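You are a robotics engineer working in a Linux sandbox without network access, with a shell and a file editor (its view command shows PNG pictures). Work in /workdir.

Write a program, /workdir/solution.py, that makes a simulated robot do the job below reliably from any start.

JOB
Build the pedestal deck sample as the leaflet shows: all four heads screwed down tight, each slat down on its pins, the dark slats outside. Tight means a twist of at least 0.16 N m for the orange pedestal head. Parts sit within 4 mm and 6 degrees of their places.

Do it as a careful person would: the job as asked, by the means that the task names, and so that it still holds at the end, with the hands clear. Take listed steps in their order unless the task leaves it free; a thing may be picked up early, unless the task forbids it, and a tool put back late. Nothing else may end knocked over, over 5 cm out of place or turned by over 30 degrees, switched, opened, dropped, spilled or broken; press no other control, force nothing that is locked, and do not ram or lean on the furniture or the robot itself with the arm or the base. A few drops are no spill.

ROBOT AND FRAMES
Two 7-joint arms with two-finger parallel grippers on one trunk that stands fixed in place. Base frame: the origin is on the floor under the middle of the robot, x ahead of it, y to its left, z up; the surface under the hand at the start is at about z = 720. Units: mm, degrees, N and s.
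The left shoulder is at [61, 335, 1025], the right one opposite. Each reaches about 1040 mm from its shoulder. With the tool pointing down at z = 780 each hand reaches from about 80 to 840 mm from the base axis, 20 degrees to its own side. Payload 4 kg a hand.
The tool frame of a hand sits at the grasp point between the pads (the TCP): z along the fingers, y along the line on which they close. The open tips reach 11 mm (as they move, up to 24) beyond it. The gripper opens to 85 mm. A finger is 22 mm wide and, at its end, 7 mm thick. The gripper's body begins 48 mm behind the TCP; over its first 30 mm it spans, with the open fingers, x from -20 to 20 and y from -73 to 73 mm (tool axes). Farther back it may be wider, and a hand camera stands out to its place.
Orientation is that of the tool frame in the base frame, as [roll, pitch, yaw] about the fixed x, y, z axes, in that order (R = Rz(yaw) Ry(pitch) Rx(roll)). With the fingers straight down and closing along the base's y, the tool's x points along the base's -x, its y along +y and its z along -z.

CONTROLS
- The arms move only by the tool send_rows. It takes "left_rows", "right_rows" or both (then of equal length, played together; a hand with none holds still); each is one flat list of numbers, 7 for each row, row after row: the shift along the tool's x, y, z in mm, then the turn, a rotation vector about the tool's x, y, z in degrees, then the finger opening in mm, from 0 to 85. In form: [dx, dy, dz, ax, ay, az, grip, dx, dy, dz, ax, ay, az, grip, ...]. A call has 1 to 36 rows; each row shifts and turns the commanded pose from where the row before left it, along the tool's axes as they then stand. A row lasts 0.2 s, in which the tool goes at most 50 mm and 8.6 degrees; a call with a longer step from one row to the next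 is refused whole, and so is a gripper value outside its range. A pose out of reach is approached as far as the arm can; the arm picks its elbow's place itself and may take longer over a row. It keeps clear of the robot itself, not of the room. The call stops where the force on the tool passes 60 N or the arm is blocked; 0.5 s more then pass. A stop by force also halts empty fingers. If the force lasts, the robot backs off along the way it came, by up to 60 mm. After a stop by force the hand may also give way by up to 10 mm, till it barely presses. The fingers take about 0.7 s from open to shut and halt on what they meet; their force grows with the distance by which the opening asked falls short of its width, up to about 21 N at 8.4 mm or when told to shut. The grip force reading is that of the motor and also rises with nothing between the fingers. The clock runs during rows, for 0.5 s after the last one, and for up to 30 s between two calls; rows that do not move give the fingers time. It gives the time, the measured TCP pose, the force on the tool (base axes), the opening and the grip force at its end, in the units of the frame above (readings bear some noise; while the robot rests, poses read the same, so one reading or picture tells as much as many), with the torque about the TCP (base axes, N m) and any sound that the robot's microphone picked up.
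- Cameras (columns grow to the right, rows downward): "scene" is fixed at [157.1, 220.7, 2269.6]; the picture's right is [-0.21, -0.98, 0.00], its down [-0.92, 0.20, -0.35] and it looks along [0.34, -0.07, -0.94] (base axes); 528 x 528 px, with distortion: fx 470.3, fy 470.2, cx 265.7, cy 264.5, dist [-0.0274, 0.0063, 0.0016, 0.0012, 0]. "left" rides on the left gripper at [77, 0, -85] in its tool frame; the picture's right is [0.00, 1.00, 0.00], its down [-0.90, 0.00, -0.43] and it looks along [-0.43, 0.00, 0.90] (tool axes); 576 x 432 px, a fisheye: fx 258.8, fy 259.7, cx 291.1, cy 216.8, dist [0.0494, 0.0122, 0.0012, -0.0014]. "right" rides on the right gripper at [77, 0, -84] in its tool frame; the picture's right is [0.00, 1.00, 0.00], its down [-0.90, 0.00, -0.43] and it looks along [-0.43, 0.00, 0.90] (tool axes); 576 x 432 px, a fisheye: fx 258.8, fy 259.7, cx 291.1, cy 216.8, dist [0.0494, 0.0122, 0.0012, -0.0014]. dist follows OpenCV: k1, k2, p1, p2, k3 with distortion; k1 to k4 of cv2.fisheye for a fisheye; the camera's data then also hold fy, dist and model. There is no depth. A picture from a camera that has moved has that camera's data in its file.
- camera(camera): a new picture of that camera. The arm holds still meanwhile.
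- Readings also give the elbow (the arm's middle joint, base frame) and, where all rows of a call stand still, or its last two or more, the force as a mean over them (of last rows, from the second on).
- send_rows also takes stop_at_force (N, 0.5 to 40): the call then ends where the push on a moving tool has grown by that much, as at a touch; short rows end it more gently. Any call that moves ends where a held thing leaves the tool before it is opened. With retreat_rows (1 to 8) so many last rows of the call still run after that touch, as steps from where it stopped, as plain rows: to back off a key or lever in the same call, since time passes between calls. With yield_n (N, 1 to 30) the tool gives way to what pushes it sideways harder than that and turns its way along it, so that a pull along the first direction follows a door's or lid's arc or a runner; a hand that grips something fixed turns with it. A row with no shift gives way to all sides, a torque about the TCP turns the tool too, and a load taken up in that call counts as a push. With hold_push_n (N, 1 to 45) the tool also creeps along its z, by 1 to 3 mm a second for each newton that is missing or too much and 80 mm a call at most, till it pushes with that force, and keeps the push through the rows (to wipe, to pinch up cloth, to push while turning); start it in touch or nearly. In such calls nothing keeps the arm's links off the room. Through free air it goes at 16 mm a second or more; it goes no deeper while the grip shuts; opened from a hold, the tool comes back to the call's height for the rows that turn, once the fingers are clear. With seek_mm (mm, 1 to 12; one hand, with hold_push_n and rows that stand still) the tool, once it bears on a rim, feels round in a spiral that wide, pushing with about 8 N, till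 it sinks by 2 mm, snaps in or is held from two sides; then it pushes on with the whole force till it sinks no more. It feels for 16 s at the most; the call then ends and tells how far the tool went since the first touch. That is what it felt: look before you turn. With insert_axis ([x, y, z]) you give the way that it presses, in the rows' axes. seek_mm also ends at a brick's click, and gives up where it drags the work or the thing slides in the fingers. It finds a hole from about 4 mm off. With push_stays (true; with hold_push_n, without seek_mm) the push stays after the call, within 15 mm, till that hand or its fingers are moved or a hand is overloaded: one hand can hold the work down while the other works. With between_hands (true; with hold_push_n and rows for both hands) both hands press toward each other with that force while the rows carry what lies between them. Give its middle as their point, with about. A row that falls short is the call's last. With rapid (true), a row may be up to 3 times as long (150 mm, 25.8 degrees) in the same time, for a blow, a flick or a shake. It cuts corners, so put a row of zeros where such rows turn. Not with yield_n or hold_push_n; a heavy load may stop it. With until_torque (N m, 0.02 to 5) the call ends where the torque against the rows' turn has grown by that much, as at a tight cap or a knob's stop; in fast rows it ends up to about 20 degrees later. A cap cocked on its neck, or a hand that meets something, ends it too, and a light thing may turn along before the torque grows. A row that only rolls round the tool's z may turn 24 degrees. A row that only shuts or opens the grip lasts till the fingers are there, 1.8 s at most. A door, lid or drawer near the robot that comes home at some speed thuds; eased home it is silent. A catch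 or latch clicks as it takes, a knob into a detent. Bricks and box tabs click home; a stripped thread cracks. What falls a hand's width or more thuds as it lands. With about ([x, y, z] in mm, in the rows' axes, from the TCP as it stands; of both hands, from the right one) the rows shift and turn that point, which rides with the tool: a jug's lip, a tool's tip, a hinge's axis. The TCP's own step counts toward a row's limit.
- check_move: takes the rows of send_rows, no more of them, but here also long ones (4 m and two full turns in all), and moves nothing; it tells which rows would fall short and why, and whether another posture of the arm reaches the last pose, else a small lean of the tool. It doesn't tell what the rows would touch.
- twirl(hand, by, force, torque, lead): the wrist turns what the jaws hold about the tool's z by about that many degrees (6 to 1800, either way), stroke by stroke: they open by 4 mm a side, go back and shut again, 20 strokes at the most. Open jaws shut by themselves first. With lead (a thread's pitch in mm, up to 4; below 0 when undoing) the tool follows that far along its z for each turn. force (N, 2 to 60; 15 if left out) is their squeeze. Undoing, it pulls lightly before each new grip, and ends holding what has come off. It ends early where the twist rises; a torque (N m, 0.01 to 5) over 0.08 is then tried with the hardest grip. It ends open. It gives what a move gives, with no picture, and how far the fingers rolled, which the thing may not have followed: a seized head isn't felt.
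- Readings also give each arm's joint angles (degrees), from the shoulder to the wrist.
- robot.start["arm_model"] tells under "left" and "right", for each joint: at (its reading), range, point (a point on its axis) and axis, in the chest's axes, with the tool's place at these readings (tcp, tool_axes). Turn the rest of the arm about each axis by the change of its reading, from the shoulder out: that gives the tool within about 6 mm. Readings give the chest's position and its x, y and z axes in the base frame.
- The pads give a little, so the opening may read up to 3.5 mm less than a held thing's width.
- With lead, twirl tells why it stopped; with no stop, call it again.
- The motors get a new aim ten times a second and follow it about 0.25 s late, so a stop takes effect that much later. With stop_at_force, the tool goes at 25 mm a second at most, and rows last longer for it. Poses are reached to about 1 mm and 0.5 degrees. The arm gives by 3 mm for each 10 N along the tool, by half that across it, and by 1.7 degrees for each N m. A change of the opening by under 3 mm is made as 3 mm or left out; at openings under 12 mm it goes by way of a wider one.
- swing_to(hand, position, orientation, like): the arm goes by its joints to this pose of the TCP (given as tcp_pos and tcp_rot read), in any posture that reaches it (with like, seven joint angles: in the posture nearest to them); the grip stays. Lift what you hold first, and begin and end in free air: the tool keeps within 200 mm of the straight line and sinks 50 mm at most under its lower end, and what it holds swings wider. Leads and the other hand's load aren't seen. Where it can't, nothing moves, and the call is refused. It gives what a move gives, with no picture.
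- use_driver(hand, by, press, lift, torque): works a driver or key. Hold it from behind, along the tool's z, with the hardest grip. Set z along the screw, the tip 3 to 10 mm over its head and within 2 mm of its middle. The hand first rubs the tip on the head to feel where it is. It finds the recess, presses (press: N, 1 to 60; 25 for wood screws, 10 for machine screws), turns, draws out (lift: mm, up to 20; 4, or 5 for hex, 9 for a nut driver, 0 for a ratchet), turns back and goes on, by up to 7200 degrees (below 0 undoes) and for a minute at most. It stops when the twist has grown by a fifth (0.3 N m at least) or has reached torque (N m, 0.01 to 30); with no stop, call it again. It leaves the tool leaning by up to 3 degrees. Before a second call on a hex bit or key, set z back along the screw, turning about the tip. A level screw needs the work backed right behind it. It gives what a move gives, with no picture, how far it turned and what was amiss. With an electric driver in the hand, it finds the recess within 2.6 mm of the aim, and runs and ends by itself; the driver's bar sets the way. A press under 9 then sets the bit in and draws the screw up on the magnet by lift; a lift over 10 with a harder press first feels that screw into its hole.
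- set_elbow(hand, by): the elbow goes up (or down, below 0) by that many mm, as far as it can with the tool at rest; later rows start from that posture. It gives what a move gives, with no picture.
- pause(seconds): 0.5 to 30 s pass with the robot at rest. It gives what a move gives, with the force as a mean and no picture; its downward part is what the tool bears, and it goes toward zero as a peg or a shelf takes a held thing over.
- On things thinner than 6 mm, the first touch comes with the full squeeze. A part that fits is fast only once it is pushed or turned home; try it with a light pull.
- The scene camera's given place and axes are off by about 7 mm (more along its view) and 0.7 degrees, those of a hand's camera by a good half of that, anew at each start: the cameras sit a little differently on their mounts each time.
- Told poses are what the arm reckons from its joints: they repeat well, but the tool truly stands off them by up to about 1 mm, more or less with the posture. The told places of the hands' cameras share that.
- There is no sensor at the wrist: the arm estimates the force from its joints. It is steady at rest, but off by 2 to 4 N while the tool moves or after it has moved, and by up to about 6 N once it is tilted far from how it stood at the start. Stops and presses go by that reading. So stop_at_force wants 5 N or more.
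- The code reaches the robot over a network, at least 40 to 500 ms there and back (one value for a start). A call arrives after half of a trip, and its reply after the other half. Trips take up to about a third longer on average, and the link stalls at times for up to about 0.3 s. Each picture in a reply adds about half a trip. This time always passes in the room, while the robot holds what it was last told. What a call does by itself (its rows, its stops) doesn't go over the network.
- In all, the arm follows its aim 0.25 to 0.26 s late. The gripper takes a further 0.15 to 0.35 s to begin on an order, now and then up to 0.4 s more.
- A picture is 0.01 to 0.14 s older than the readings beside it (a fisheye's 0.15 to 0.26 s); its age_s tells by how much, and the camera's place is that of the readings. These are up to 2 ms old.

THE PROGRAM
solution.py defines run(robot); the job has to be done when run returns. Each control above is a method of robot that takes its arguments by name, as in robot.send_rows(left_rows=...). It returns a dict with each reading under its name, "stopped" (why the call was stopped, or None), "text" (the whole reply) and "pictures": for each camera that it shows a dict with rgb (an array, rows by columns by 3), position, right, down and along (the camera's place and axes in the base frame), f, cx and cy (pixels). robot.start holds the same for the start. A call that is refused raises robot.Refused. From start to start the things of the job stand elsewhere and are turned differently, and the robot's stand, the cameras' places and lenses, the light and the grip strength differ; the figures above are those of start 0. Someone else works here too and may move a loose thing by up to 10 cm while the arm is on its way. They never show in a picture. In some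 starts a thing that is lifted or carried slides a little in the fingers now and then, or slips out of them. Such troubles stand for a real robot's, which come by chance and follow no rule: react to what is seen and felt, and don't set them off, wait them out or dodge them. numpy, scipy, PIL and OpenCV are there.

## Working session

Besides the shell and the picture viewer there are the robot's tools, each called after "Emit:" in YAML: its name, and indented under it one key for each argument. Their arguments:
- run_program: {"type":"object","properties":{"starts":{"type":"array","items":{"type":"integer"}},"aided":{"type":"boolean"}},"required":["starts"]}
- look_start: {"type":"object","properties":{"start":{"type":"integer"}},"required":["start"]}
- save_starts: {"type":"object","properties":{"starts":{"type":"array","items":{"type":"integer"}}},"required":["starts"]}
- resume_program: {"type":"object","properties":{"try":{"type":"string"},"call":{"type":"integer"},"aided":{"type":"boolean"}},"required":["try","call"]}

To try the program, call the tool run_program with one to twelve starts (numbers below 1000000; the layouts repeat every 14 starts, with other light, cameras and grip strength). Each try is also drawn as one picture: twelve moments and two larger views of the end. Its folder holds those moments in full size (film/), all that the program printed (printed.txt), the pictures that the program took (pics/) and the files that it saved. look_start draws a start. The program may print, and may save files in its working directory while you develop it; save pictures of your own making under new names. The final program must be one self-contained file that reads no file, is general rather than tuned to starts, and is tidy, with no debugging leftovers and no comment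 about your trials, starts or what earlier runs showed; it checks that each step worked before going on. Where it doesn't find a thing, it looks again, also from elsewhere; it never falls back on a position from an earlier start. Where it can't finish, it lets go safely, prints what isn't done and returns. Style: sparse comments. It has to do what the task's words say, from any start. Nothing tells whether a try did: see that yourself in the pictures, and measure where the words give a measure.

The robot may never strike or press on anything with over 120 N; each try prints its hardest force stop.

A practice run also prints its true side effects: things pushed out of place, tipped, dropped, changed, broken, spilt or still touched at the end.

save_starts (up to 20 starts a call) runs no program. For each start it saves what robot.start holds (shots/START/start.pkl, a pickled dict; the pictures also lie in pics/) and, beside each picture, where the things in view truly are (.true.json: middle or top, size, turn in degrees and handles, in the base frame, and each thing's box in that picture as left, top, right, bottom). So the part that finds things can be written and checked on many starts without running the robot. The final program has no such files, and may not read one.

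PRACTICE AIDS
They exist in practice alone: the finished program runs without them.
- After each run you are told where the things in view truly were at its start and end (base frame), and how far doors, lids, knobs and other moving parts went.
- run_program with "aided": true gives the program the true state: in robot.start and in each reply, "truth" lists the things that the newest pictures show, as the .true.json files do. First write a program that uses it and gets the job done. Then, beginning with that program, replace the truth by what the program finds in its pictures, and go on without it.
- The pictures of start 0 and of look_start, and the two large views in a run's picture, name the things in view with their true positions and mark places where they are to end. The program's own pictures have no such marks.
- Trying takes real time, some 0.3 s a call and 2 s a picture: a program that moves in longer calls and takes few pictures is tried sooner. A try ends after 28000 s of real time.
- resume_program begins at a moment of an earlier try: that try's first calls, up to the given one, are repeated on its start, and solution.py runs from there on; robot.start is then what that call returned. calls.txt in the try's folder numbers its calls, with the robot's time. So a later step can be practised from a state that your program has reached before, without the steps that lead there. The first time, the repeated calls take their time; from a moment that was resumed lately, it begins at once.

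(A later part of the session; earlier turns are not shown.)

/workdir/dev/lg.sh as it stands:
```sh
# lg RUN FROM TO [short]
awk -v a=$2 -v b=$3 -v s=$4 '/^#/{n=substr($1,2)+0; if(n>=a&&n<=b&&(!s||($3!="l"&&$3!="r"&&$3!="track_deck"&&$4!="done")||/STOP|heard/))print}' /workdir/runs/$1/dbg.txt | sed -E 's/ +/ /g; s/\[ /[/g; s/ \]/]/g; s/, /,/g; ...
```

```bash
cd /workdir; sh dev/lg.sh 014_start31 26 130 s | cut -c1-175 | head -50; grep -A4 take_stock runs/014_start31/dbg.txt | grep -A4 -v "^#26 " | tail -30 | sed -E 's/ +/ /g' | cut -c1-120
```

```text
#26 t47 take_stock 
#26 t47 take_stock 
#26 t47 take_stock 
#26 t47 take_stock 
#26 t47 take_stock 
#26 t47 take_stock 
#26 t47 STEP ('head',52.0,85.0)
#28 t61 still_there merit 0.88 moved [0.1 0.1 -0.1] [-0. -0. -0.]; head at [575. -133.4 756.6] yaw -45.0 lean 0.1 | err [0. -0.4 -0.4] yaw 0.0 tilt 0
#30 t66 still_there merit 0.83 moved [0.1 0.1 -0.2] [-0. -0. -0.]; head at [575.1 -133.3 756.4] yaw -45.0 lean 0.1 | err [0.1 -0.3 -0.6] yaw 0.0 tilt 0
#31 t68 grasp left True gap 53.7 of 53 tilt 0
#33 t73 INJECTED head [640. 26. 810.]
#33 t73 !! travel a head left the fingers
#39 t83 find_deck [687.9 182.9 730.6] 0.09
#39 t83 take_stock 
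#41 t90 still_there merit 0.88 moved [0. -0.2 -0.2] [0. 0. 0.]; head at [624.2 -2.1 785.4] yaw -30.0 lean 0.0 | err [0.2 -0.1 0.4] yaw 0.0 tilt 0
#43 t94 still_there merit 0.87 moved [0. -0. -0.4] [0. -0. -0.]; head at [624.2 -2.1 785.] yaw -30.0 lean 0.1 | err [0.2 -0.1 0.] yaw 0.0 tilt 0
#44 t97 grasp left True gap 53.2 of 53 tilt 0
#47 t102 measure_hold merit 0.87 moved [0.1 0. -0.1] [-0.1 -0.2 0.]; head at [740. 268.7 824.2] yaw -30.0 lean 0.2 | err [0. -0.3 0.2] yaw 0.0 tilt 0
#48 t104 INJECTED head [740. 267. 799.]
#48 t104 !! insert a head left the fingers
#54 t114 find_deck [688.2 182.6 730.5] 0.10
#54 t114 take_stock 
#75 t160 take_stock 
#77 t184 still_there merit 0.37 moved [0. 0. 0.] [0. -0. -0.]; head at [587.2 -236. 751.9] yaw -92.3 lean 139.0 | err [-1.8 -1. -5.1] yaw 0.0 tilt 0
#77 t184 !! pick a head is not where it was
#83 t195 take_stock 
#85 t203 still_there merit 0.41 moved [0. 0. 0.] [0. -0. 0.]; head at [548. -354.4 751.8] yaw -24.3 lean 139.0 | err [-2. 0.6 -5.2] yaw 0.0 tilt 0
#85 t203 !! pick a head is not where it was
#91 t216 take_stock 
#91 t216 !! fit_part a head lies awkwardly
#97 t236 take_stock 
#97 t236 !! fit_part a head lies awkwardly
#103 t254 take_stock 
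#103 t254 !! fit_part a head lies awkwardly
#109 t273 take_stock 
--
#109 t273 take_stock 
 head at [ 549.7 -355.3 757. ] yaw 0.0 lean 0.0 | err [-0.3 -0.3 0. ] yaw 0.0 tilt 0
 head at [ 684.6 -239.2 756.3] yaw 0.0 lean 0.0 | err [-0.4 -0.2 -0.7] yaw 0.0 tilt 0
 head at [ 588.6 -235.2 756.5] yaw 0.0 lean 0.0 | err [-0.4 -0.2 -0.5] yaw 0.0 tilt 0
#110 t283 r 13 to [ 299.9 -369.9 1014.8] err [-0.2 -0.7 0.6] 0.2 gap 85.3 F [1.9, 0.7, -2.6] j [ 6 119 68 9] t 0.09
--
#131 t321 take_stock 
 head at [ 549.7 -355.3 757. ] yaw 0.0 lean 0.0 | err [-0.3 -0.3 0. ] yaw 0.0 tilt 0
 head at [ 684.6 -239.2 756.3] yaw 0.0 lean 0.0 | err [-0.4 -0.2 -0.7] yaw 0.0 tilt 0
 head at [ 588.6 -235.2 756.5] yaw 0.0 lean 0.0 | err [-0.4 -0.2 -0.5] yaw 0.0 tilt 0
 head at [ 548.7 -355.8 751.9] yaw -42.1 lean 139.0 | err [-1.3 -0.8 -5.1] yaw 0.0 tilt 0
--
#137 t354 take_stock 
 head at [ 549.7 -355.3 757. ] yaw 0.0 lean 0.0 | err [-0.3 -0.3 0. ] yaw 0.0 tilt 0
 head at [ 684.6 -239.2 756.3] yaw 0.0 lean 0.0 | err [-0.4 -0.2 -0.7] yaw 0.0 tilt 0
 head at [ 588.6 -235.2 756.5] yaw 0.0 lean 0.0 | err [-0.4 -0.2 -0.5] yaw 0.0 tilt 0
 head at [ 588.1 -234.7 751.7] yaw 176.3 lean 139.0 | err [-0.9 0.3 -5.3] yaw 0.0 tilt 0
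--
#145 t376 take_stock 
 head at [ 549.7 -355.3 757. ] yaw 0.0 lean 0.0 | err [-0.3 -0.3 0. ] yaw 0.0 tilt 0
 head at [ 684.6 -239.2 756.3] yaw 0.0 lean 0.0 | err [-0.4 -0.2 -0.7] yaw 0.0 tilt 0
 head at [ 588.6 -235.2 756.5] yaw 0.0 lean 0.0 | err [-0.4 -0.2 -0.5] yaw 0.0 tilt 0
#146 t385 r 13 to [ 299.9 -369.9 1014.8] err [-0.6 0. 0.1] 0.2 gap 85.3 F [4.1, 1.1, -1.6] j [ 10 119 68 7] t 0.1
--
#167 t423 take_stock 
 head at [ 549.7 -355.3 757. ] yaw 0.0 lean 0.0 | err [-0.3 -0.3 0. ] yaw 0.0 tilt 0
 head at [ 684.6 -239.2 756.3] yaw 0.0 lean 0.0 | err [-0.4 -0.2 -0.7] yaw 0.0 tilt 0
 head at [ 588.6 -235.2 756.5] yaw 0.0 lean 0.0 | err [-0.4 -0.2 -0.5] yaw 0.0 tilt 0
 head at [ 548.7 -355.6 751.9] yaw -42.5 lean 139.0 | err [-1.3 -0.6 -5.1] yaw 0.0 tilt 0
```

```bash
cd /workdir; ls; ls src dev; wc -l src/*.py; nproc; free -g
```

```text
dbg.txt
dev
pics
runs
shots
solution.py
src
start0
dev:
base0.py
build.sh
cal0.py
cal1.py
cal2.py
cal3.py
cal4.py
cal5.py
cam.py
col.py
col2.py
col3.py
col4.py
colacc.pkl
dims.py
h.py
lay.py
lg.sh
mock.py
mock2.py
mont.py
mount2L.npy
old
ortho.py
rp.py
rs.py
sub.py
t1.py
t2.py
t3.py
worlds.pkl

src:
a_geom.py
b_shapes.py
c_vision.py
d_terrain.py
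e_find.py
f_arm.py
g_plan.py
h_job.py
z_debug.py
   95 src/a_geom.py
  200 src/b_shapes.py
  213 src/c_vision.py
   59 src/d_terrain.py
  144 src/e_find.py
  150 src/f_arm.py
  173 src/g_plan.py
  543 src/h_job.py
  113 src/z_debug.py
 1690 total
2
               total        used        free      shared  buff/cache   available
Mem:               3           0           3           0           0           3
Swap:              0           0           0
```

```bash
cd /workdir; cat src/a_geom.py src/b_shapes.py
```

```text
"""Builds the pedestal deck sample. Lengths are in mm, angles in degrees, poses are 4 x 4 matrices."""
import collections
import copy
import functools
import itertools

import cv2
import numpy as np
from numpy.linalg import inv
from scipy.spatial import ConvexHull, cKDTree
from scipy.spatial.transform import Rotation

UP = np.array([0., 0., 1.])
DOWN = np.diag([1., -1., -1., 1.])


class Trouble(Exception):
    """A step did not work."""


class Slipped(Trouble):
    def __init__(self, part):
        super().__init__(f'a {part.kind} left the fingers')
        self.part = part


# ---------------------------------------------------------------- poses

def shift(x=0., y=0., z=0.):
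    T = np.eye(4)
    T[:3, 3] = x, y, z
    return T


def turn(x=0., y=0., z=0.):
    T = np.eye(4)
    T[:3, :3] = cv2.Rodrigues(np.radians([float(x), float(y), float(z)]))[0]
    return T


def nudge(v):
    return shift(*v[:3]) @ turn(*v[3:6])


def apply(T, points):
    return np.asarray(points, float) @ T[:3, :3].T + T[:3, 3]


def rotvec(T):
    return Rotation.from_matrix(T[:3, :3]).as_rotvec(degrees=True)


def about(point, T):
    return shift(*point) @ T @ shift(*-np.asarray(point, float))


def unit(v):
    return v / (np.linalg.norm(v, axis=-1, keepdims=True) + 1e-12)


def wrap(angle, period=360.):
    return (angle + period / 2) % period - period / 2


def swing(axis):
    """The level rotation vector that takes the vertical to this axis."""
    return unit(np.cross(UP, axis)) * np.degrees(np.arccos(np.clip(axis[2], -1, 1)))


def heading(T):
    return np.degrees(np.arctan2(T[1, 0], T[0, 0]))


def lean(T):
    return np.degrees(np.arccos(np.clip(T[2, 2], -1, 1)))


def apart(A, B):
    return np.linalg.norm(A[:3, 3] - B[:3, 3])


def spread(low, high, step):
    n = max(1, int(round((high - low) / step)))
    return low + (np.arange(n) + .5) * (high - low) / n


def grid(*axes):
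    return np.stack(np.meshgrid(*axes, indexing='ij'), -1).reshape(-1, len(axes)).astype(float)


def ring(radius, z, n, x=0., y=0.):
    a = (np.arange(n) + .5) * 2 * np.pi / n
    return np.c_[x + radius * np.cos(a), y + radius * np.sin(a), np.full(n, float(z))]


# ---------------------------------------------------------------- shapes

def faces(corners):
    return np.unique(ConvexHull(corners).equations.round(4), axis=0).astype(np.float32)


def pierced(planes, eye, rays, margin):
    rate = planes[:, :3] @ rays.T + np.float32(1e-9)
    t = (margin - planes[:, :3] @ eye - planes[:, 3]).astype(np.float32)[:, None] / rate
    return np.where(rate < 0, t, 0).max(0) < np.where(rate > 0, t, 1).min(0).clip(max=1)


class Solid:
    """Convex pieces, which hide and collide, and points on edges, which are matched in pictures."""

    def __init__(self):
        self.pieces, self.rounds = [], []
        self.points, self.tangents = np.zeros((0, 3)), np.zeros((0, 3))

    def piece(self, corners):
        self.pieces.append((np.array(corners, float), faces(corners)))
        self.corners = np.vstack([c for c, _ in self.pieces])
        self.low, self.high = self.corners.min(0), self.corners.max(0)
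        self.bounds = faces(grid(*zip(self.low, self.high)))
        return self

    def box(self, x, y, z):
        return self.piece(grid(x, y, z))

    def mark(self, points, tangents):
        self.points = np.vstack([self.points, points])
        self.tangents = np.vstack([self.tangents, np.broadcast_to(unit(tangents), points.shape)])
        return self

    def line(self, a, b, step):
        a, b = np.array(a, float), np.array(b, float)
        return self.mark(a + spread(0, 1, step / np.linalg.norm(b - a))[:, None] * (b - a), b - a)

    def circle(self, radius, z, x=0., y=0.):
        points = ring(radius, z, int(12 + 1.3 * radius), x, y)
        return self.mark(points, np.cross(UP, points - [x, y, z]))

    def profile(self, half, width):
        """Edges of a bar along x whose side view is the given half outline and its mirror image."""
        outline = half + [(-x, z) for x, z in half[::-1]]
        near, far = ([(x, y, z) for x, z in outline] for y in (-width / 2, width / 2))
        for i in range(len(outline)):
            for a, b in ((near[i - 1], near[i]), (far[i - 1], far[i]), (near[i], far[i])):
                self.line(a, b, 6. if np.linalg.norm(np.subtract(a, b)) > 60 else 2.)
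        return self

    def lathe(self, profile, x=0., y=0., sides=16):
        for (r0, z0), (r1, z1) in zip(profile, profile[1:]):
            self.rounds += [(x, y, r0 + s * (r1 - r0), z0 + s * (z1 - z0), (r0 - r1) / (z1 - z0))
                            for s in spread(0, 1, 2.5 / (z1 - z0))]
        return self.piece(np.vstack([ring(r, z, sides, x, y) for r, z in profile]))

    def edges(self, eye):
        """Edge points and their tangents, with the contours of round pieces as seen from eye."""
        if not self.rounds:
            return self.points, self.tangents
        x, y, r, z, slope = np.array(self.rounds * 2).T
        cos = (r - slope * (eye[2] - z)) / np.hypot(eye[0] - x, eye[1] - y)
        a = np.arctan2(eye[1] - y, eye[0] - x) + np.arccos(np.clip(cos, -1, 1)) * np.repeat([1, -1], len(self.rounds))
        points = np.c_[x + r * np.cos(a), y + r * np.sin(a), z]
        tangents = unit(np.c_[-slope * np.cos(a), -slope * np.sin(a), np.ones(len(a))])
        real = np.abs(cos) < 1
        return np.vstack([self.points, points[real]]), np.vstack([self.tangents, tangents[real]])

    def hides(self, eye, points, margin):
        """Which of the lines from eye to the points pass through the solid."""
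        rays = (points - eye).astype(np.float32)
        hidden = pierced(self.bounds, eye, rays, margin)
        if hidden.any():
            hidden[hidden] = np.any([pierced(planes, eye, rays[hidden], margin) for _, planes in self.pieces], axis=0)
        return hidden

    def distance(self, points):
        """A lower bound of each point's distance; below zero inside."""
        return np.min([(planes[:, :3] @ points.T + planes[:, 3:]).max(0) for _, planes in self.pieces], axis=0)

    @functools.lru_cache(None)
    def filling(self, step):
        points = grid(*(spread(a, b, step) for a, b in zip(self.low, self.high)))
        return points[self.distance(points) < -1]

    @functools.lru_cache(None)
    def skin(self, step):
        """Points all over the surface."""
        points = []
        for corners, _ in self.pieces:
            for triangle in corners[ConvexHull(corners).simplices]:
                n = int(np.linalg.norm(triangle - np.roll(triangle, 1, 0), axis=1).max() / step) + 1
                points += [np.array([i, j, n - i - j]) @ triangle / n for i in range(n + 1) for j in range(n + 1 - i)]
        points = np.vstack([self.corners, points])
        return points[np.unique(np.round(points / step), axis=0, return_index=True)[1]]


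# Each thing's origin is the middle of its underside; a bar's x runs along its length.
STUD_X, STUD_Y = 52., 85.
PINS = (-78., -26., 26., 78.)
SLOT = 114.
BOARD = np.array([309.5, 1136., 11.])


def slab(x, y, z):
    return Solid().box((-x / 2, x / 2), (-y / 2, y / 2), (0, z)).profile([(x / 2, 0), (x / 2, z)], y)


def paver_shape():
    s = slab(229.5, 269.5, 12)
    for x, y in grid((-STUD_X, STUD_X), (-STUD_Y, STUD_Y)):
        for profile in ([(42, 12), (42, 15), (27, 21)], [(27, 21), (27, 24)], [(18.3, 24), (18.3, 42), (15.5, 46)]):
            s.lathe(profile, x, y)
        s.circle(42, 12, x, y).circle(42, 15, x, y).circle(15.5, 46, x, y)
    return s


def head_shape():
    s = Solid().lathe([(26.3, 0), (26.3, 29.8)], sides=24).lathe([(4.9, 29.8), (4.9, 49), (3, 52)], sides=8)
    return s.circle(26.3, 0).circle(26.3, 29.8).circle(3, 52)


def pad_shape():
    s = Solid().lathe([(23.9, 0), (23.9, 7.6)], sides=24)
    return s.circle(23.9, 0).circle(23.9, 7.6).circle(5.6, 0).circle(5.6, 7.6)


def joist_shape():
    s, top = Solid().box((-127, 127), (-15, 15), (0, 13)), 27.6
    for x in ((-127, -121), (-107, 107), (121, 127)):
        s.box(x, (-15, 15), (0, top))
    for x, z in grid((-STUD_X, STUD_X), (0, top)):
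        s.circle(5.9, z, x)
    for x in PINS:
        s.lathe([(4, top), (4, 34), (1.5, 38)], x, sides=8).circle(4, top, x)
    return s.profile([(127, 0), (127, top), (121, top), (121, 13), (107, 13), (107, top)], 30)


def rim_shape():
    s = Solid().box((-129.5, 129.5), (-5.8, 5.8), (12.5, 46.8))
    for x in ((-129.5, -101), (-69, 69), (101, 129.5)):
        s.box(x, (-5.8, 5.8), (0, 46.8))
    return s.profile([(69, 0), (69, 12.5), (101, 12.5), (101, 0), (129.5, 0), (129.5, 46.8)], 11.6)


def surroundings():
    """Room kept free round the board: the next bench and what stands on it, the leaflet, the walls."""
    s = Solid().box((-400, 400), (-900, -640), (0, 142)).box((-330, 400), (-900, -695), (0, 335))
    s.piece([(x, y, z) for y in (165, 600) for x, z in ((172, 0), (172, 10), (322, 272), (400, 272), (400, 0))])
    return s.box((-400, 400), (648, 800), (0, 700)).box((375, 450), (-900, 800), (0, 700))


def tip(gap):
    """How far the finger tips reach beyond the TCP."""
    return float(np.interp(gap, (12, 30, 48, 54, 70, 85), (24.3, 23.3, 21., 19.9, 16.2, 11.2)))


@functools.lru_cache(None)
def hand_shape(gap):
    """The fingers, and the rest of the gripper."""
    fingers, body, h, t = Solid(), Solid(), gap / 2, tip(gap)
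    for side in (-1, 1):
        for solid, half, outline in (
                (fingers, 11, [(h, t), (h + 7.5, t), (h + 14, t - 22), (h + 14, t - 38), (h, t - 38)]),
                (body, 19.5, [(h + 1, t - 37), (h + 14, t - 37), (h + 14, t - 48), (20, -80), (5, -74)]),
                (body, 14, [(h + 8, t - 35), (h + 31, t - 40), (h + 33, t - 48), (68, -88), (40, -88)])):
            solid.piece([(x, side * y, z) for x in (-half, half) for y, z in outline])
    return fingers, body.piece(np.vstack([grid((-19, 19), (-20, 20), (-48,)), ring(40, -72, 8), ring(40, -100, 8)]))


def open_finger_edges():
    s, back, front, end = Solid().box((-1, 1), (-1, 1), (-60, -58)), -10.3, 9.1, 10.5
    for inner, outer in ((42.5, 50.7), (-42.5, -50.7)):
        s.line((back, inner, end - 32), (back, inner, end - 1), 1.5)
        s.line((back + 1, inner, end), (front - 1, inner, end), 1.5)
        s.line((front, inner * 1.02, end), (front, outer * .98, end), .4)
        s.line((front, outer, end - 1), (front, outer, end - 7), 1)
    return s


class Thing:
    def __init__(self, kind, pose):
        self.kind, self.solid, self.pose = kind, SHAPES[kind], pose

    @property
    def middle(self):
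        return apply(self.pose, self.solid.filling(4.).mean(0))


SHAPES = dict(board=slab(*BOARD), room=surroundings(), paver=paver_shape(), fingers=open_finger_edges(),
              head=head_shape(), pad=pad_shape(), joist=joist_shape(), rim=rim_shape(),
              sand=slab(259, 47, 19.5), walnut=slab(259.4, 47.6, 19.5),
              rack=slab(120, 36, 12), deck=slab(254, 260, 112))
COUNTS = dict(head=4, sand=2, walnut=2, rim=2, joist=2, pad=4)
DISCS, SLATS = ('head', 'pad'), ('sand', 'walnut')
# Width and height without the pins.
SECTIONS = dict(head=(53, 30), pad=(48, 8), joist=(30, 28), rim=(12, 47), sand=(48, 20), walnut=(48, 20))
```

```bash
cd /workdir; cat src/c_vision.py src/d_terrain.py
```

```text
# ---------------------------------------------------------------- pictures

# Each material from glare to shade, as log red/green, log green/blue and log green, less those of the plywood.
TINTS = dict(board=[(-.02, -.04, .25), (.03, .04, -.3), (.09, .1, -.9), (.11, .14, -1.3)],
             table=[(.22, -.29, -.6), (.46, -.19, -1.03), (.58, -.12, -1.5), (.55, .05, -2.)],
             head=[(.3, -.05, -.15), (.5, .4, -.54), (.62, .9, -.92), (.8, 1.3, -1.4), (.62, .6, -1.5)],
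             pad=[(-.18, -.36, -.8), (-.14, -.31, -1.15), (-.09, -.22, -1.5), (0, -.1, -2.4)],
             joist=[(-.24, -.43, .7), (-.12, -.28, -.15), (-.09, -.22, -.65), (-.01, -.11, -.64)],
             rim=[(-.13, -.21, .5), (-.1, -.16, .03), (-.07, -.12, -.45), (-.04, -.06, -.7)],
             sand=[(.06, -.02, .1), (.12, .11, -.33), (.16, .21, -.63), (.33, .58, -1.83)],
             walnut=[(-.01, -.25, -.6), (.12, -.05, -1.08), (.19, .11, -1.52), (.36, .35, -2.35)])
TINT_LOW, TINT_STEP, TINT_BINS = np.array([-.5, -.7, -3.2]), np.array([.02, .03, .15]), np.array([75, 75, 30])


@functools.lru_cache(None)
def tint_odds():
    bins, likeness = TINT_LOW + (grid(*map(np.arange, TINT_BINS)) + .5) * TINT_STEP, {}
    for kind, knots in TINTS.items():
        scale = np.array([.025, .04, .25]) * (2 if kind == 'head' else 1)
        curve = np.vstack([np.linspace(a, b, 12) for a, b in zip(knots, knots[1:])])
        likeness[kind] = (1 + cKDTree(curve / scale).query(bins / scale)[0] ** 2 / 4) ** -4
    total = sum(likeness.values()) + .001
    return {kind: (value / total).astype(np.float32) for kind, value in likeness.items()}


def camera_pose(picture):
    T = shift(*picture['position'])
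    axes = np.array([picture['right'], picture['down'], picture['along']]).T
    T[:3, :3] = Rotation.from_matrix(axes).as_matrix()
    return T


class Camera:
    """A hand's fisheye. Calibration corrects its mount on the tool and finds how plywood looks to it."""

    def __init__(self, picture, tool):
        self.mount = inv(tool) @ camera_pose(picture)
        self.focal = np.array([picture['f'], picture['fy']])
        self.centre = np.array([picture['cx'], picture['cy']])
        self.bend = [*picture['dist'][::-1], 1.]
        self.plywood = np.zeros(3)

    def pixels(self, points):
        r = np.hypot(points[..., 0], points[..., 1]) + 1e-9
        angle = np.minimum(np.arctan2(r, points[..., 2]), 1.6)
        return self.centre + self.focal * points[..., :2] * (angle * np.polyval(self.bend, angle ** 2) / r)[..., None]


def sample(image, pixels):
    flat = pixels.reshape(-1, 2).astype(np.float32)
    block = np.resize(flat, (len(flat) // 512 + 1, 512, 2))
    values = cv2.remap(image, block, None, cv2.INTER_LINEAR, borderMode=cv2.BORDER_REPLICATE)
    return values.reshape(-1, *image.shape[2:])[:len(flat)].reshape(pixels.shape[:-1] + image.shape[2:])


class View:
    def __init__(self, picture, camera, tool, gap):
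        self.camera, self.tool = camera, tool
        rgb = cv2.GaussianBlur(np.asarray(picture['rgb'], np.float32), (0, 0), .7)
        self.image = 2.5 * rgb - 1.5 * rgb.mean(2, keepdims=True)
        self.grain = np.percentile(np.linalg.norm(np.diff(self.image[20:260, 90:-90], axis=0), axis=2), 40)
        r, g, b = cv2.split(np.log(cv2.GaussianBlur(rgb, (0, 0), .8) + 4))
        self.tints = cv2.merge([r - g, g - b, g])
        free = cv2.circle(np.zeros(g.shape, np.uint8), camera.centre.astype(int).tolist(), int(.52 * g.shape[1]), 1, -1)
        for corners, _ in itertools.chain(*(solid.pieces for solid in hand_shape(round(gap)))):
            outline = camera.pixels(apply(inv(camera.mount), (corners + corners[:, None]).reshape(-1, 3) / 2))
            cv2.fillConvexPoly(free, cv2.convexHull(outline.astype(np.int32)), 0)
        self.free = cv2.erode(free, np.ones((9, 9)), borderValue=0)

    @property
    def pose(self):
        return self.tool @ self.camera.mount

    def pixels(self, points):
        return self.camera.pixels(apply(inv(self.pose), points))

    def looks_like(self, kind, points):
        """How likely the colour seen at each point is that of this kind of thing."""
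        bins = (sample(self.tints, self.pixels(points)) - self.camera.plywood - TINT_LOW) / TINT_STEP
        return tint_odds()[kind][np.ravel_multi_index(bins.astype(int).T, TINT_BINS, mode='clip')]

    def shows(self, points, others=()):
        """Which points lie in the picture and are hidden neither by the hand nor by the other things."""
        seen = sample(self.free, self.pixels(points)) > 0
        for other in others:
            if seen.any():
                back = inv(other.pose)
                seen[seen] = ~other.solid.hides(apply(back, self.pose[:3, 3]), apply(back, points[seen] + 2 * UP), .5)
        return seen


class Outline:
    """The edge points of a thing that a view shows, each with the best edge of the picture within reach."""

    def __init__(self, thing, view, others, reach):
        self.thing, self.view = thing, view
        eye = apply(inv(thing.pose), view.pose[:3, 3])
        points, tangents = thing.solid.edges(eye)
        seen = ~thing.solid.hides(eye, points + .3 * unit(eye - points), -.05)
        seen[seen] = view.shows(apply(thing.pose, points[seen]), [o for o in others if o is not thing])
        self.points, tangents = points[seen], tangents[seen]
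        self.across = np.cross(tangents, unit(self.points - eye))
        at = self.pixels(self.points)
        along = unit(self.pixels(self.points + .2 * tangents) - at)
        self.normals = along[:, ::-1] * [-1, 1]
        steps = np.arange(-reach - 1, reach + 1.01, .5)
        line = at[:, None] + steps[:, None] * self.normals[:, None]
        colours = sum(sample(view.image, line + k * along[:, None]) for k in (-1.2, 0, 1.2)) / 3
        slope = np.linalg.norm(colours[:, 2:] - colours[:, :-2], axis=-1)
        before, here, after, steps = slope[:, :-2], slope[:, 1:-1], slope[:, 2:], steps[2:-2]
        merit = np.sqrt(here) * (here >= before) * (here > after) * np.exp(-2 * (steps / reach) ** 2)
        best = np.arange(len(at)), merit.argmax(1)
        before, here, after, real = before[best], here[best], after[best], merit[best] > 0
        offset = steps[best[1]] + .25 * (before - after) / np.minimum(before - 2 * here + after, -1e-6)
        self.targets = at + self.normals * (offset * real)[:, None]
        self.strength = np.maximum(here * real - view.grain, 0) * np.sqrt(150 / (colours.mean((1, 2)) + 15))
        self.weights = np.minimum(self.strength / 24, 1) * np.linalg.norm(self.across, axis=1)

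    def pixels(self, points):
        return self.view.pixels(apply(self.thing.pose, points))

    def misses(self):
        return ((self.pixels(self.points) - self.targets) * self.normals).sum(1)


def fit(pairs, move, sigma, others=(), reaches=(10, 6, 4, 2.5, 2)):
    """Finds the x, of about the size sigma, with which move(x) lays each pair's thing on the edges in its view."""
    x, prior = np.zeros(len(sigma)), (1.2 / np.array(sigma, float)) ** 2

    def misses(at):
        move(at)
        return np.concatenate([o.misses() for o in outlines])

    for reach in reaches:
        outlines = [Outline(thing, view, others, reach) for thing, view in pairs]
        weights, r, step = np.concatenate([o.weights for o in outlines]), misses(x), np.zeros(len(x))
        J = np.array([misses(x + .01 * e) - r for e in np.eye(len(x))]) * 100
        for scale in reach * np.array([1, .5, .3, .2, .2, .2]):
            w = weights / (1 + ((r + step @ J) / scale) ** 2)
            step = -np.linalg.solve((J * w) @ J.T + np.diag(prior), J @ (w * r) + prior * x)
        x = x + step
        move(x)
    return x


def align(things, views, sigma, others=(), frame=None, **options):
    """Moves the things as one onto their edges; sigma holds for shifts and turns in frame."""
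    frame = things[0].pose if frame is None else frame
    starts = [inv(frame) @ thing.pose for thing in things]

    def move(x):
        for thing, start in zip(things, starts):
            thing.pose = frame @ nudge(x) @ start

    return fit(list(itertools.product(things, views)), move, sigma, others, **options)


def edge_support(thing, views, others=()):
    """The share of the thing's edges that the views confirm, for each of its two level directions."""
    outlines = [Outline(thing, view, others, 2.5) for view in views]
    hits = np.concatenate([np.clip((o.strength - 2) / 8, 0, 1) * np.exp(-(o.misses() / 1.4) ** 4) for o in outlines])
    weights = np.vstack([o.across for o in outlines]) ** 2
    return np.delete(hits @ weights / (weights.sum(0) + 1), np.abs(thing.pose[2, :3]).argmax())


def colour_support(thing, views, others=()):
    points = apply(thing.pose, thing.solid.filling(4.))
    points = points[points[:, 2] >= np.percentile(points[:, 2], 80) - .5]
    odds = np.concatenate([view.looks_like(thing.kind, points[view.shows(points, [o for o in others if o is not thing])])
                           for view in views])
    return odds.sum() / (len(odds) + 2)


def support(thing, views, others=()):
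    """From 0 to 1: how well the views bear out that the thing is where it is thought to be."""
    return edge_support(thing, views, others).min() * min(1., colour_support(thing, views, others) / .5)


def best_views(thing, views, count=4):
    points = apply(thing.pose, thing.solid.points[::5])
    merits = np.array([(view.shows(points) / np.linalg.norm(points - view.pose[:3, 3], axis=1) ** 2).sum() for view in views])
    return [views[i] for i in np.argsort(-merits)[:count] if merits[i] >= .3 * merits.max()]


def calibrate(views, things, sigmas):
    """Corrects a camera's mount by the things and the open fingers."""
    camera, fingers, close = views[0].camera, Thing('fingers', np.eye(4)), [copy.copy(view) for view in views]
    for view in close:
        view.tool, view.free = np.eye(4), np.ones_like(view.free)
    mount, places, pairs = camera.mount, [thing.pose for thing in things], [(fingers, view) for view in close]

    def move(x):
        camera.mount = mount @ nudge(x[:6])
        for thing, place, change in zip(things, places, x[6:].reshape(-1, 6)):
            thing.pose = place @ nudge(change)

    fit(pairs, move, [6] * 3 + [.01] * 3, reaches=(20, 14, 8, 4))
    mount = camera.mount
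    pairs += [(thing, view) for thing in things for view in best_views(thing, views, 6)]
    fit(pairs, move, np.r_[5, 5, 5, 1, 1, 1, np.ravel(sigmas)], things, (14, 10, 6, 4, 2.5, 2, 2))


def learn_plywood(paver, views):
    def tints(points):
        return np.vstack([sample(view.tints, view.pixels(points[view.shows(points, [paver])])) for view in views])

    guess = np.median(tints(apply(paver.pose, grid(spread(-100, 100, 5), spread(-130, 130, 5), [12]))), 0) + (.11, .24, .35)
    around = tints(apply(paver.pose, grid(spread(-150, 150, 8), spread(-600, 600, 8), [0])))
    for _ in range(4):
        guess = np.median(np.vstack([guess, around[(np.abs(around - guess) < (.07, .12, .8)).all(1)]]), 0)
    views[0].camera.plywood = guess


# ---------------------------------------------------------------- heights

class Terrain:
    """The height of all that stands on the table, in cells of 1 mm."""
    CORNER, SIZE = np.array([150, -800]), np.array([1050, 1850])

    def __init__(self, things):
        self.table = next(thing.pose[2, 3] for thing in things if thing.kind == 'board')
        heights = np.full(self.SIZE, self.table, np.float32)
        for thing in things:
            pose = shift(*-self.CORNER) @ thing.pose
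            for corners, planes in thing.solid.pieces:
                corners, planes = apply(pose, corners), planes @ inv(pose)
                low, high = (np.clip(v, 0, self.SIZE).astype(int) for v in (corners.min(0)[:2], corners.max(0)[:2] + 2))
                x, y = np.arange(low[0], high[0], dtype=np.float32)[:, None], np.arange(low[1], high[1], dtype=np.float32)
                top = np.zeros(high - low, np.float32)
                if top.size:
                    outline = cv2.convexHull(np.round((corners[:, :2] - low)[:, ::-1] * 16).astype(np.int32))
                    cv2.fillConvexPoly(top, outline, corners[:, 2].max(), shift=4)
                    for a, b, c, d in planes[planes[:, 2] > .2].tolist():
                        np.minimum(top, -(a * x + d + b * y) / c, out=top)
                    window = heights[low[0]:high[0], low[1]:high[1]]
                    np.maximum(window, top, out=window)
        self.maps = {0: heights}

    def under(self, points, margin=0):
        if margin not in self.maps:
            self.maps[margin] = cv2.dilate(self.maps[0], np.ones((2 * margin + 1,) * 2))
        cells = np.clip(points[..., :2] - self.CORNER + .5, 0, self.SIZE - 1).astype(int)
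        return self.maps[margin][cells[..., 0], cells[..., 1]]

    def rise(self, poses, points, margin):
        """How far each pose must go up for its points to be clear; below zero where there is room to spare."""
        world = points @ poses[:, :3, :3].transpose(0, 2, 1) + poses[:, None, :3, 3]
        return (self.under(world, margin) - world[..., 2]).max(1)

    def bears(self, part):
        return self.rise(part.pose[None], part.solid.skin(4.), 0)[0] > -14

    def tippings(self, part):
        """Poses in which the part would rest about here, if it does not stay as it is."""
        poses, middle = [part.pose], apply(inv(part.pose), part.middle)
        for bias in np.vstack([ring(0, 0, 1), apply(turn(z=45), ring(8, 0, 4))]):
            pose = part.pose
            for _ in range(4):
                points, pivot = apply(pose, part.solid.skin(3. if part.kind in DISCS else 6.)), apply(pose, middle)
                planes = ConvexHull(np.c_[(points - pivot)[:, :2], self.under(points) - points[:, 2]]).equations
                planes = planes[planes[:, 2] > .7]
                plane = planes[(-(planes[:, :3] @ bias + planes[:, 3]) / planes[:, 2]).argmin()] if len(planes) else None
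                if plane is None:
                    break
                pose = shift(z=-plane[3] / plane[2]) @ about(pivot, turn(*swing(plane[:3]))) @ pose
                if plane[2] > .9999:
                    break
            if all(lean(pose @ inv(other)) > 2.5 or apart(pose, other) > 4 for other in poses):
                poses.append(pose)
        return poses[1:]
```

```bash
cd /workdir; cat src/e_find.py src/f_arm.py
```

```text
# ---------------------------------------------------------------- finding things

SEEN = .42


def overhead(views, value, xs, ys, z, unseen):
    """The mean of value(view, points) over the views, on the level plane at z."""
    points = grid(xs, ys, [z])
    total, count = np.full(len(points), .1 * unseen), np.full(len(points), .1)
    for view in views:
        steep = unit(view.pose[:3, 3] - points)[:, 2]
        seen = steep > .4
        seen[seen] = view.shows(points[seen])
        total[seen] += 4 * steep[seen] ** 3 * value(view, points[seen])
        count[seen] += 4 * steep[seen] ** 3
    return (total / count).astype(np.float32).reshape(len(xs), len(ys))


def find_paver(views, z):
    """By the dark feet of its four pedestals."""
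    xs, ys, cells = np.arange(300., 1200, 5), np.arange(-600., 1000, 5), np.arange(-135., 136, 5)
    dark = overhead(views, lambda v, at: np.median(v.tints[..., 2]) - sample(v.tints, v.pixels(at))[:, 2], xs, ys, z + 18, 0)
    size, guesses = (len(cells),) * 2, []
    contrast = np.sqrt(cv2.blur(dark ** 2, size) - cv2.blur(dark, size) ** 2 + .01)
    for yaw in range(-88, 89, 4):
        feet = (SHAPES['paver'].distance(apply(turn(z=-yaw), grid(cells, cells, [14]))) < 0).reshape(size)
        match = cv2.filter2D(dark, -1, (feet - feet.mean()) / feet.std()) / contrast
        i, j = np.unravel_index(match.argmax(), match.shape)
        guesses.append((match[i, j], xs[i], ys[j], yaw))
    _, x, y, yaw = max(guesses)
    paver = Thing('paver', shift(x, y, z) @ turn(z=yaw))
    best = best_views(paver, views, 1)
    align([paver], best, (10, 10, 6, .01, .01, 4))
    return paver if edge_support(paver, best).min() > .5 else None


def find_board(views, paver):
    board = Thing('board', paver.pose @ shift(z=-BOARD[2]))
    xs, ys = np.arange(-400., 401, 4), np.arange(-900., 901, 4)
    points = apply(paver.pose, grid(xs, ys, [0]))
    wood = np.max([view.looks_like('board', points) * view.shows(points) * (unit(view.pose[:3, 3] - points)[:, 2] > .7)
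                   for view in views], 0)
    table = np.max([view.looks_like('table', points) * view.shows(points) for view in views], 0)
    match = cv2.blur((wood - 2 * table + .3).reshape(len(xs), -1), (BOARD[1::-1] / 4).astype(int).tolist())
    i, j = np.unravel_index(match.argmax(), match.shape)
    board.pose = board.pose @ shift(xs[i], ys[j])
    align([board], views, (8, 8, .01, .01, .01, 1), [paver])
    return board


def stances(kind, tumbled):
    """The ways in which a part can rest on a level surface, each with the turns about the vertical that differ."""
    if kind == 'pad':
        ways = [(0, 1), (90, 180)]
    elif kind == 'head':
        ways = [(0, 1), (90, 360), (139, 360)]
    else:
        ways = [(0, 180), (90, 360), (180, 180)] if kind in ('joist', 'rim') else [(0, 180), (90, 180)]
    for roll, period in ways if tumbled else ways[:1]:
        solid = SHAPES[kind]
        x, y, _ = apply(turn(x=roll), solid.filling(4.).mean(0))
        pose = shift(-x, -y, -apply(turn(x=roll), solid.corners)[:, 2].min()) @ turn(x=roll)
        yield pose, np.arange(0, period, 15 if kind in DISCS else 3)


def guesses(kind, views, xs, ys, level, stance, yaws):
    """Poses at which the colours on two level planes match the part's sections, with their merits."""
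    solid, cell = SHAPES[kind], xs[1] - xs[0]
    inner = apply(stance, solid.filling(4.))
    cells = np.arange(-(n := int((np.abs(inner[:, :2]).max() + 14) / cell)), n + 1) * cell
    layers = []
    for z in np.percentile(inner[:, 2], [95] if kind == 'joist' else [5, 95]):
        inside = (solid.distance(apply(inv(stance), grid(cells, cells, [z]))) < 0).astype(np.float32).reshape(len(cells), -1)
        around = cv2.dilate(inside, cv2.getStructuringElement(cv2.MORPH_ELLIPSE, (9, 9))) - inside
        layers.append((overhead(views, lambda view, at: view.looks_like(kind, at), xs, ys, level + z, .3),
                       inside / inside.sum() - .7 * around / around.sum()))
    matches = np.array([np.mean([cv2.filter2D(odds, -1, cv2.warpAffine(mask, cv2.getRotationMatrix2D((n, n), float(yaw), 1),
                                                                       mask.shape), borderType=cv2.BORDER_CONSTANT)
                                 for odds, mask in layers], 0) for yaw in yaws])
    best = matches.max(0)
    for i, j in np.argwhere((best == cv2.dilate(best, np.ones((13, 13)))) & (best > .15)):
        yield best[i, j], shift(xs[i], ys[j], level) @ turn(z=yaws[matches[:, i, j].argmax()]) @ stance


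def overlaps(thing, others):
    points = apply(thing.pose, thing.solid.filling(4.)[::7])
    return any((other.solid.distance(apply(inv(other.pose), points)) < -1.5).mean() > (.4 if other.kind == 'paver' else .15)
               for other in others if other is not thing)


def refine(part, views, others, terrain):
    """Fits the part as it lies, level or tipped over an edge beneath it. Gives the support."""
    views, results = best_views(part, views), []

    def attempt(pose, tipped):
        part.pose = pose
        align([part], views, (5, 5, .8, 1.5, 1.5, 4) if tipped else (5, 5, .6, .2, .2, 4), others, shift(*part.middle))
        results.append((support(part, views, others) * (not overlaps(part, others)) - .02 * tipped, part.pose, tipped))
        merit, part.pose, tipped = max(results, key=lambda result: result[0])
        return merit, tipped

    merit, tipped = attempt(part.pose, False)
    for _ in range(2):
        for pose in terrain.tippings(part) if merit > .12 else ():
            merit, tipped = attempt(pose, True)
        if merit < .62 and part.kind not in DISCS and edge_support(part, views, others)[1] > .35:
            for pose in [part.pose @ shift(along) for along in (8, -8, 16, -16, 26, -26)]:
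                merit, tipped = attempt(pose, tipped) if merit < .62 else (merit, tipped)
        elif not tipped:
            break
    return merit


def best_fit(part, views, others, starts, sigma, frame=None):
    """Fits the part from one start after another, till one is well borne out. Gives the support."""
    results = []
    for part.pose in starts:
        align([part], views, sigma, others, frame)
        results.append((support(part, views, others) - .03 * bool(results), part.pose))
        if results[-1][0] > .72:
            break
    merit, part.pose = max(results, key=lambda result: result[0])
    return merit


def seek(kind, count, views, others, low, high, levels, tumbled=False):
    """Up to count parts of a kind, besides the known things, between two corners of the table."""
    xs, ys = (np.arange(a, b, 2.5) for a, b in zip(low[:2], high[:2]))
    ranked = sorted((guess for level in levels for stance in stances(kind, tumbled)
                     for guess in guesses(kind, views, xs, ys, level, *stance)), key=lambda guess: -guess[0])
    terrain, tried, found = Terrain(others), [], []
    for _, pose in ranked:
        part = Thing(kind, pose)
        sure = [other for merit, other in tried if merit > .75 and not tumbled]
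        if len(sure) >= count or len(tried) >= count + (14 if tumbled else 5):
            break
        if not overlaps(part, others + sure) and terrain.bears(part):
            tried.append((refine(part, views, others + sure, terrain), part))
    for merit, part in sorted(tried, key=lambda result: -result[0]):
        if merit > SEEN and len(found) < count and not overlaps(part, found):
            found.append(part)
    return found


# ---------------------------------------------------------------- arms

WRIST = 309.5
REACH = 725.
OPEN = 85.


class Arm:
    """Keeps the measured pose, and the commanded one (aim) from which the rows go on."""

    def __init__(self, robot, name):
        self.robot, self.name = robot, name
        model = robot.start['arm_model'][name]
        self.shoulder = np.add(robot.start['chest position'], [*model['point'][0][:2], model['point'][1][2]])
        self.roll_sign = -np.sign(np.dot(model['axis'][6], model['tool_axes'][2]))
        self.rest = shift(*self.shoulder) @ shift(240, 40 * np.sign(self.shoulder[1]), -10) @ DOWN
        self.grip, self.load, self.hold, self.width = OPEN, None, None, 0.
        self.failed_picks, self.posture, self.tangled = [], None, False
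        self.read(robot.start)
        self.aim = self.pose
        self.camera = Camera(robot.start['pictures'][name], self.pose)

    def read(self, reply):
        self.pose = shift(*reply[self.name + '_tcp_pos'])
        self.pose[:3, :3] = Rotation.from_euler('xyz', reply[self.name + '_tcp_rot'], degrees=True).as_matrix()
        self.gap, self.twist = reply[self.name + '_finger_gap'], reply[self.name + '_torque'][2]
        self.joints = list(reply[self.name + '_joint angles'])
        self.roll = self.roll_sign * self.joints[6]
        if self.load:
            self.load.pose = self.pose @ self.hold
        return reply['stopped']

    def send(self, poses, **options):
        """Plays one row for each pose. Gives the reason if they were stopped."""
        for first in range(0, len(poses), 36):
            way = [self.aim, *poses[first:first + 36]]
            steps = [inv(a) @ b for a, b in zip(way, way[1:])]
            rows = [round(float(v), 5) for T in steps for v in (*T[:3, 3], *rotvec(T), self.grip)]
            stopped = self.read(self.robot.send_rows(**{self.name + '_rows': rows}, **options))
            self.aim = self.pose if stopped or not self.is_at(way[-1]) else way[-1]
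            if self.load and (self.gap < self.width - 6 or 'left the tool' in (stopped or '')):
                part, self.load = self.load, None
                raise Slipped(part)
            if stopped:
                return stopped
        return None

    def is_at(self, pose):
        return apart(self.pose, pose) < 7 and np.linalg.norm(rotvec(inv(self.pose) @ pose)) < 4

    def stretch(self, poses):
        """From the shoulder to the wrist."""
        return poses[..., :3, 3] - WRIST * poses[..., :3, 2] - self.shoulder

    def bearing(self, point):
        return np.degrees(np.arctan2(point[1] - self.shoulder[1], point[0] - self.shoulder[0]))

    def coordinates(self, pose, roll=0.):
        """Position, lean and twist; of the equal twists, the one that the wrist takes near this roll."""
        tilt = swing(-pose[:3, 2])
        near = self.bearing(self.shoulder + self.stretch(pose)) + roll
        return np.r_[pose[:3, 3], tilt, near + wrap(heading(turn(*-tilt) @ pose) - near)]

    def route(self, goals, step=45.):
        poses, a = [], self.coordinates(self.aim, self.roll)
        for goal in goals:
            way = self.coordinates(goal) - a
            if abs(wrap(way[6])) < 15:
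                way[6] = wrap(way[6])
            n = int(max(np.linalg.norm(way[:3]) / step, (np.linalg.norm(way[3:6]) + abs(way[6])) / 8.4)) + 1
            poses += [shift(*c[:3]) @ turn(*c[3:6]) @ turn(z=c[6]) @ DOWN for c in np.linspace(a, a + way, n + 1)[1:]]
            a = a + way
        return poses

    def strain(self, poses, slack=0.):
        """How awkward each of these poses is; infinite where the arm cannot take it."""
        stretch = self.stretch(poses)
        length = np.maximum(np.linalg.norm(stretch, axis=1), np.linalg.norm(stretch + 16 * UP, axis=1))
        ahead, aside, along = np.einsum('ni,nij->jn', unit(stretch), poses[:, :3, :3])
        roll, tilt = np.abs(np.degrees(np.arctan2(aside, ahead))), np.degrees(np.arccos(np.clip(-poses[:, 2, 2], -1, 1)))
        able = (length < REACH + slack) & (length > 330) & (roll < 125 + slack) & (along > -.4) & (along < .9) & (tilt < 56 + slack)
        return np.where(able, (roll / 150) ** 2 + (tilt / 25) ** 2 + np.maximum(0, length - 705) / 40, np.inf)

    def drawn_in(self, pose):
        """The pose, moved level toward the shoulder until it is in reach."""
        stretch = self.stretch(pose)
        level = stretch * [1, 1, 0]
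        excess = np.linalg.norm(level) - np.sqrt(max((REACH + 2) ** 2 - stretch[2] ** 2, 0))
        return shift(*-unit(level) * max(excess, 0)) @ pose

    def leaned(self, pose, pivot):
        """The pose, leaned about the pivot toward the shoulder until it is in reach."""
        axis = unit(np.cross(self.stretch(pose), UP))
        for angle in range(36):
            result = about(pivot, turn(*axis * angle)) @ pose
            if np.linalg.norm(self.stretch(result)) < REACH - 8:
                break
        return self.drawn_in(result)

    def vantage(self, point, roll, height, tilt=0.):
        """A pose from which the camera has a good view of the point."""
        twist = self.bearing(point) + roll
        return self.leaned(shift(*point) @ turn(z=twist) @ shift(-25, 0, height) @ DOWN @ turn(y=tilt), point)

    def move(self, *goals):
        poses = self.route(goals, 30. if self.load else 45.)
        stopped = self.send(poses + poses[-1:])
        if stopped or not self.is_at(goals[-1]):
            self.tangled = True
            raise Trouble(f'the {self.name} arm did not get there ({stopped or "out of reach"})')
        self.take_up_drift(.25)

    def untangle(self):
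        """Lifts the hand and goes by the joints to the usual posture at rest."""
        self.tangled = False
        self.send(self.route([self.drawn_in(shift(z=max(self.rest[2, 3] - self.pose[2, 3], 0)) @ self.pose)], 25))
        angles = Rotation.from_matrix(self.rest[:3, :3]).as_euler('xyz', degrees=True)
        self.read(self.robot.swing_to(hand=self.name, position=self.rest[:3, 3].tolist(),
                                      orientation=angles.tolist(), like=self.posture))
        self.aim = self.pose

    def take_up_drift(self, share):
        miss = inv(self.aim) @ self.pose
        self.aim = self.aim @ nudge(np.r_[miss[:3, 3], rotvec(miss)] * share)

    def feel(self, *goals, force=8., step=4.):
        """Moves gently. Tells whether a touch stopped the hand."""
        poses = self.route(goals, step)
        return bool(self.send(poses + poses[-1:], stop_at_force=force))

        if opening != self.grip:
            self.grip = opening
            self.send([self.aim] * 2)

    def grasp(self, part, grip):
        """Shuts the fingers, which centres the part between them. Tells whether they hold it."""
        self.set_grip(0)
        if not -5 < self.gap - grip.width < 3:
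            return False
        pads = shift(z=tip(grip.width) - 8)
        miss = inv(self.pose @ pads) @ part.pose @ grip.pose @ pads
        slide = shift(miss[0, 3], 0, miss[2, 3]) @ turn(y=rotvec(miss)[1])
        self.load, self.hold, self.width = part, pads @ slide @ inv(grip.pose @ pads), self.gap
        return True

    def look(self):
        return View(self.robot.camera(camera=self.name)['pictures'][self.name], self.camera, self.pose, self.gap)
```

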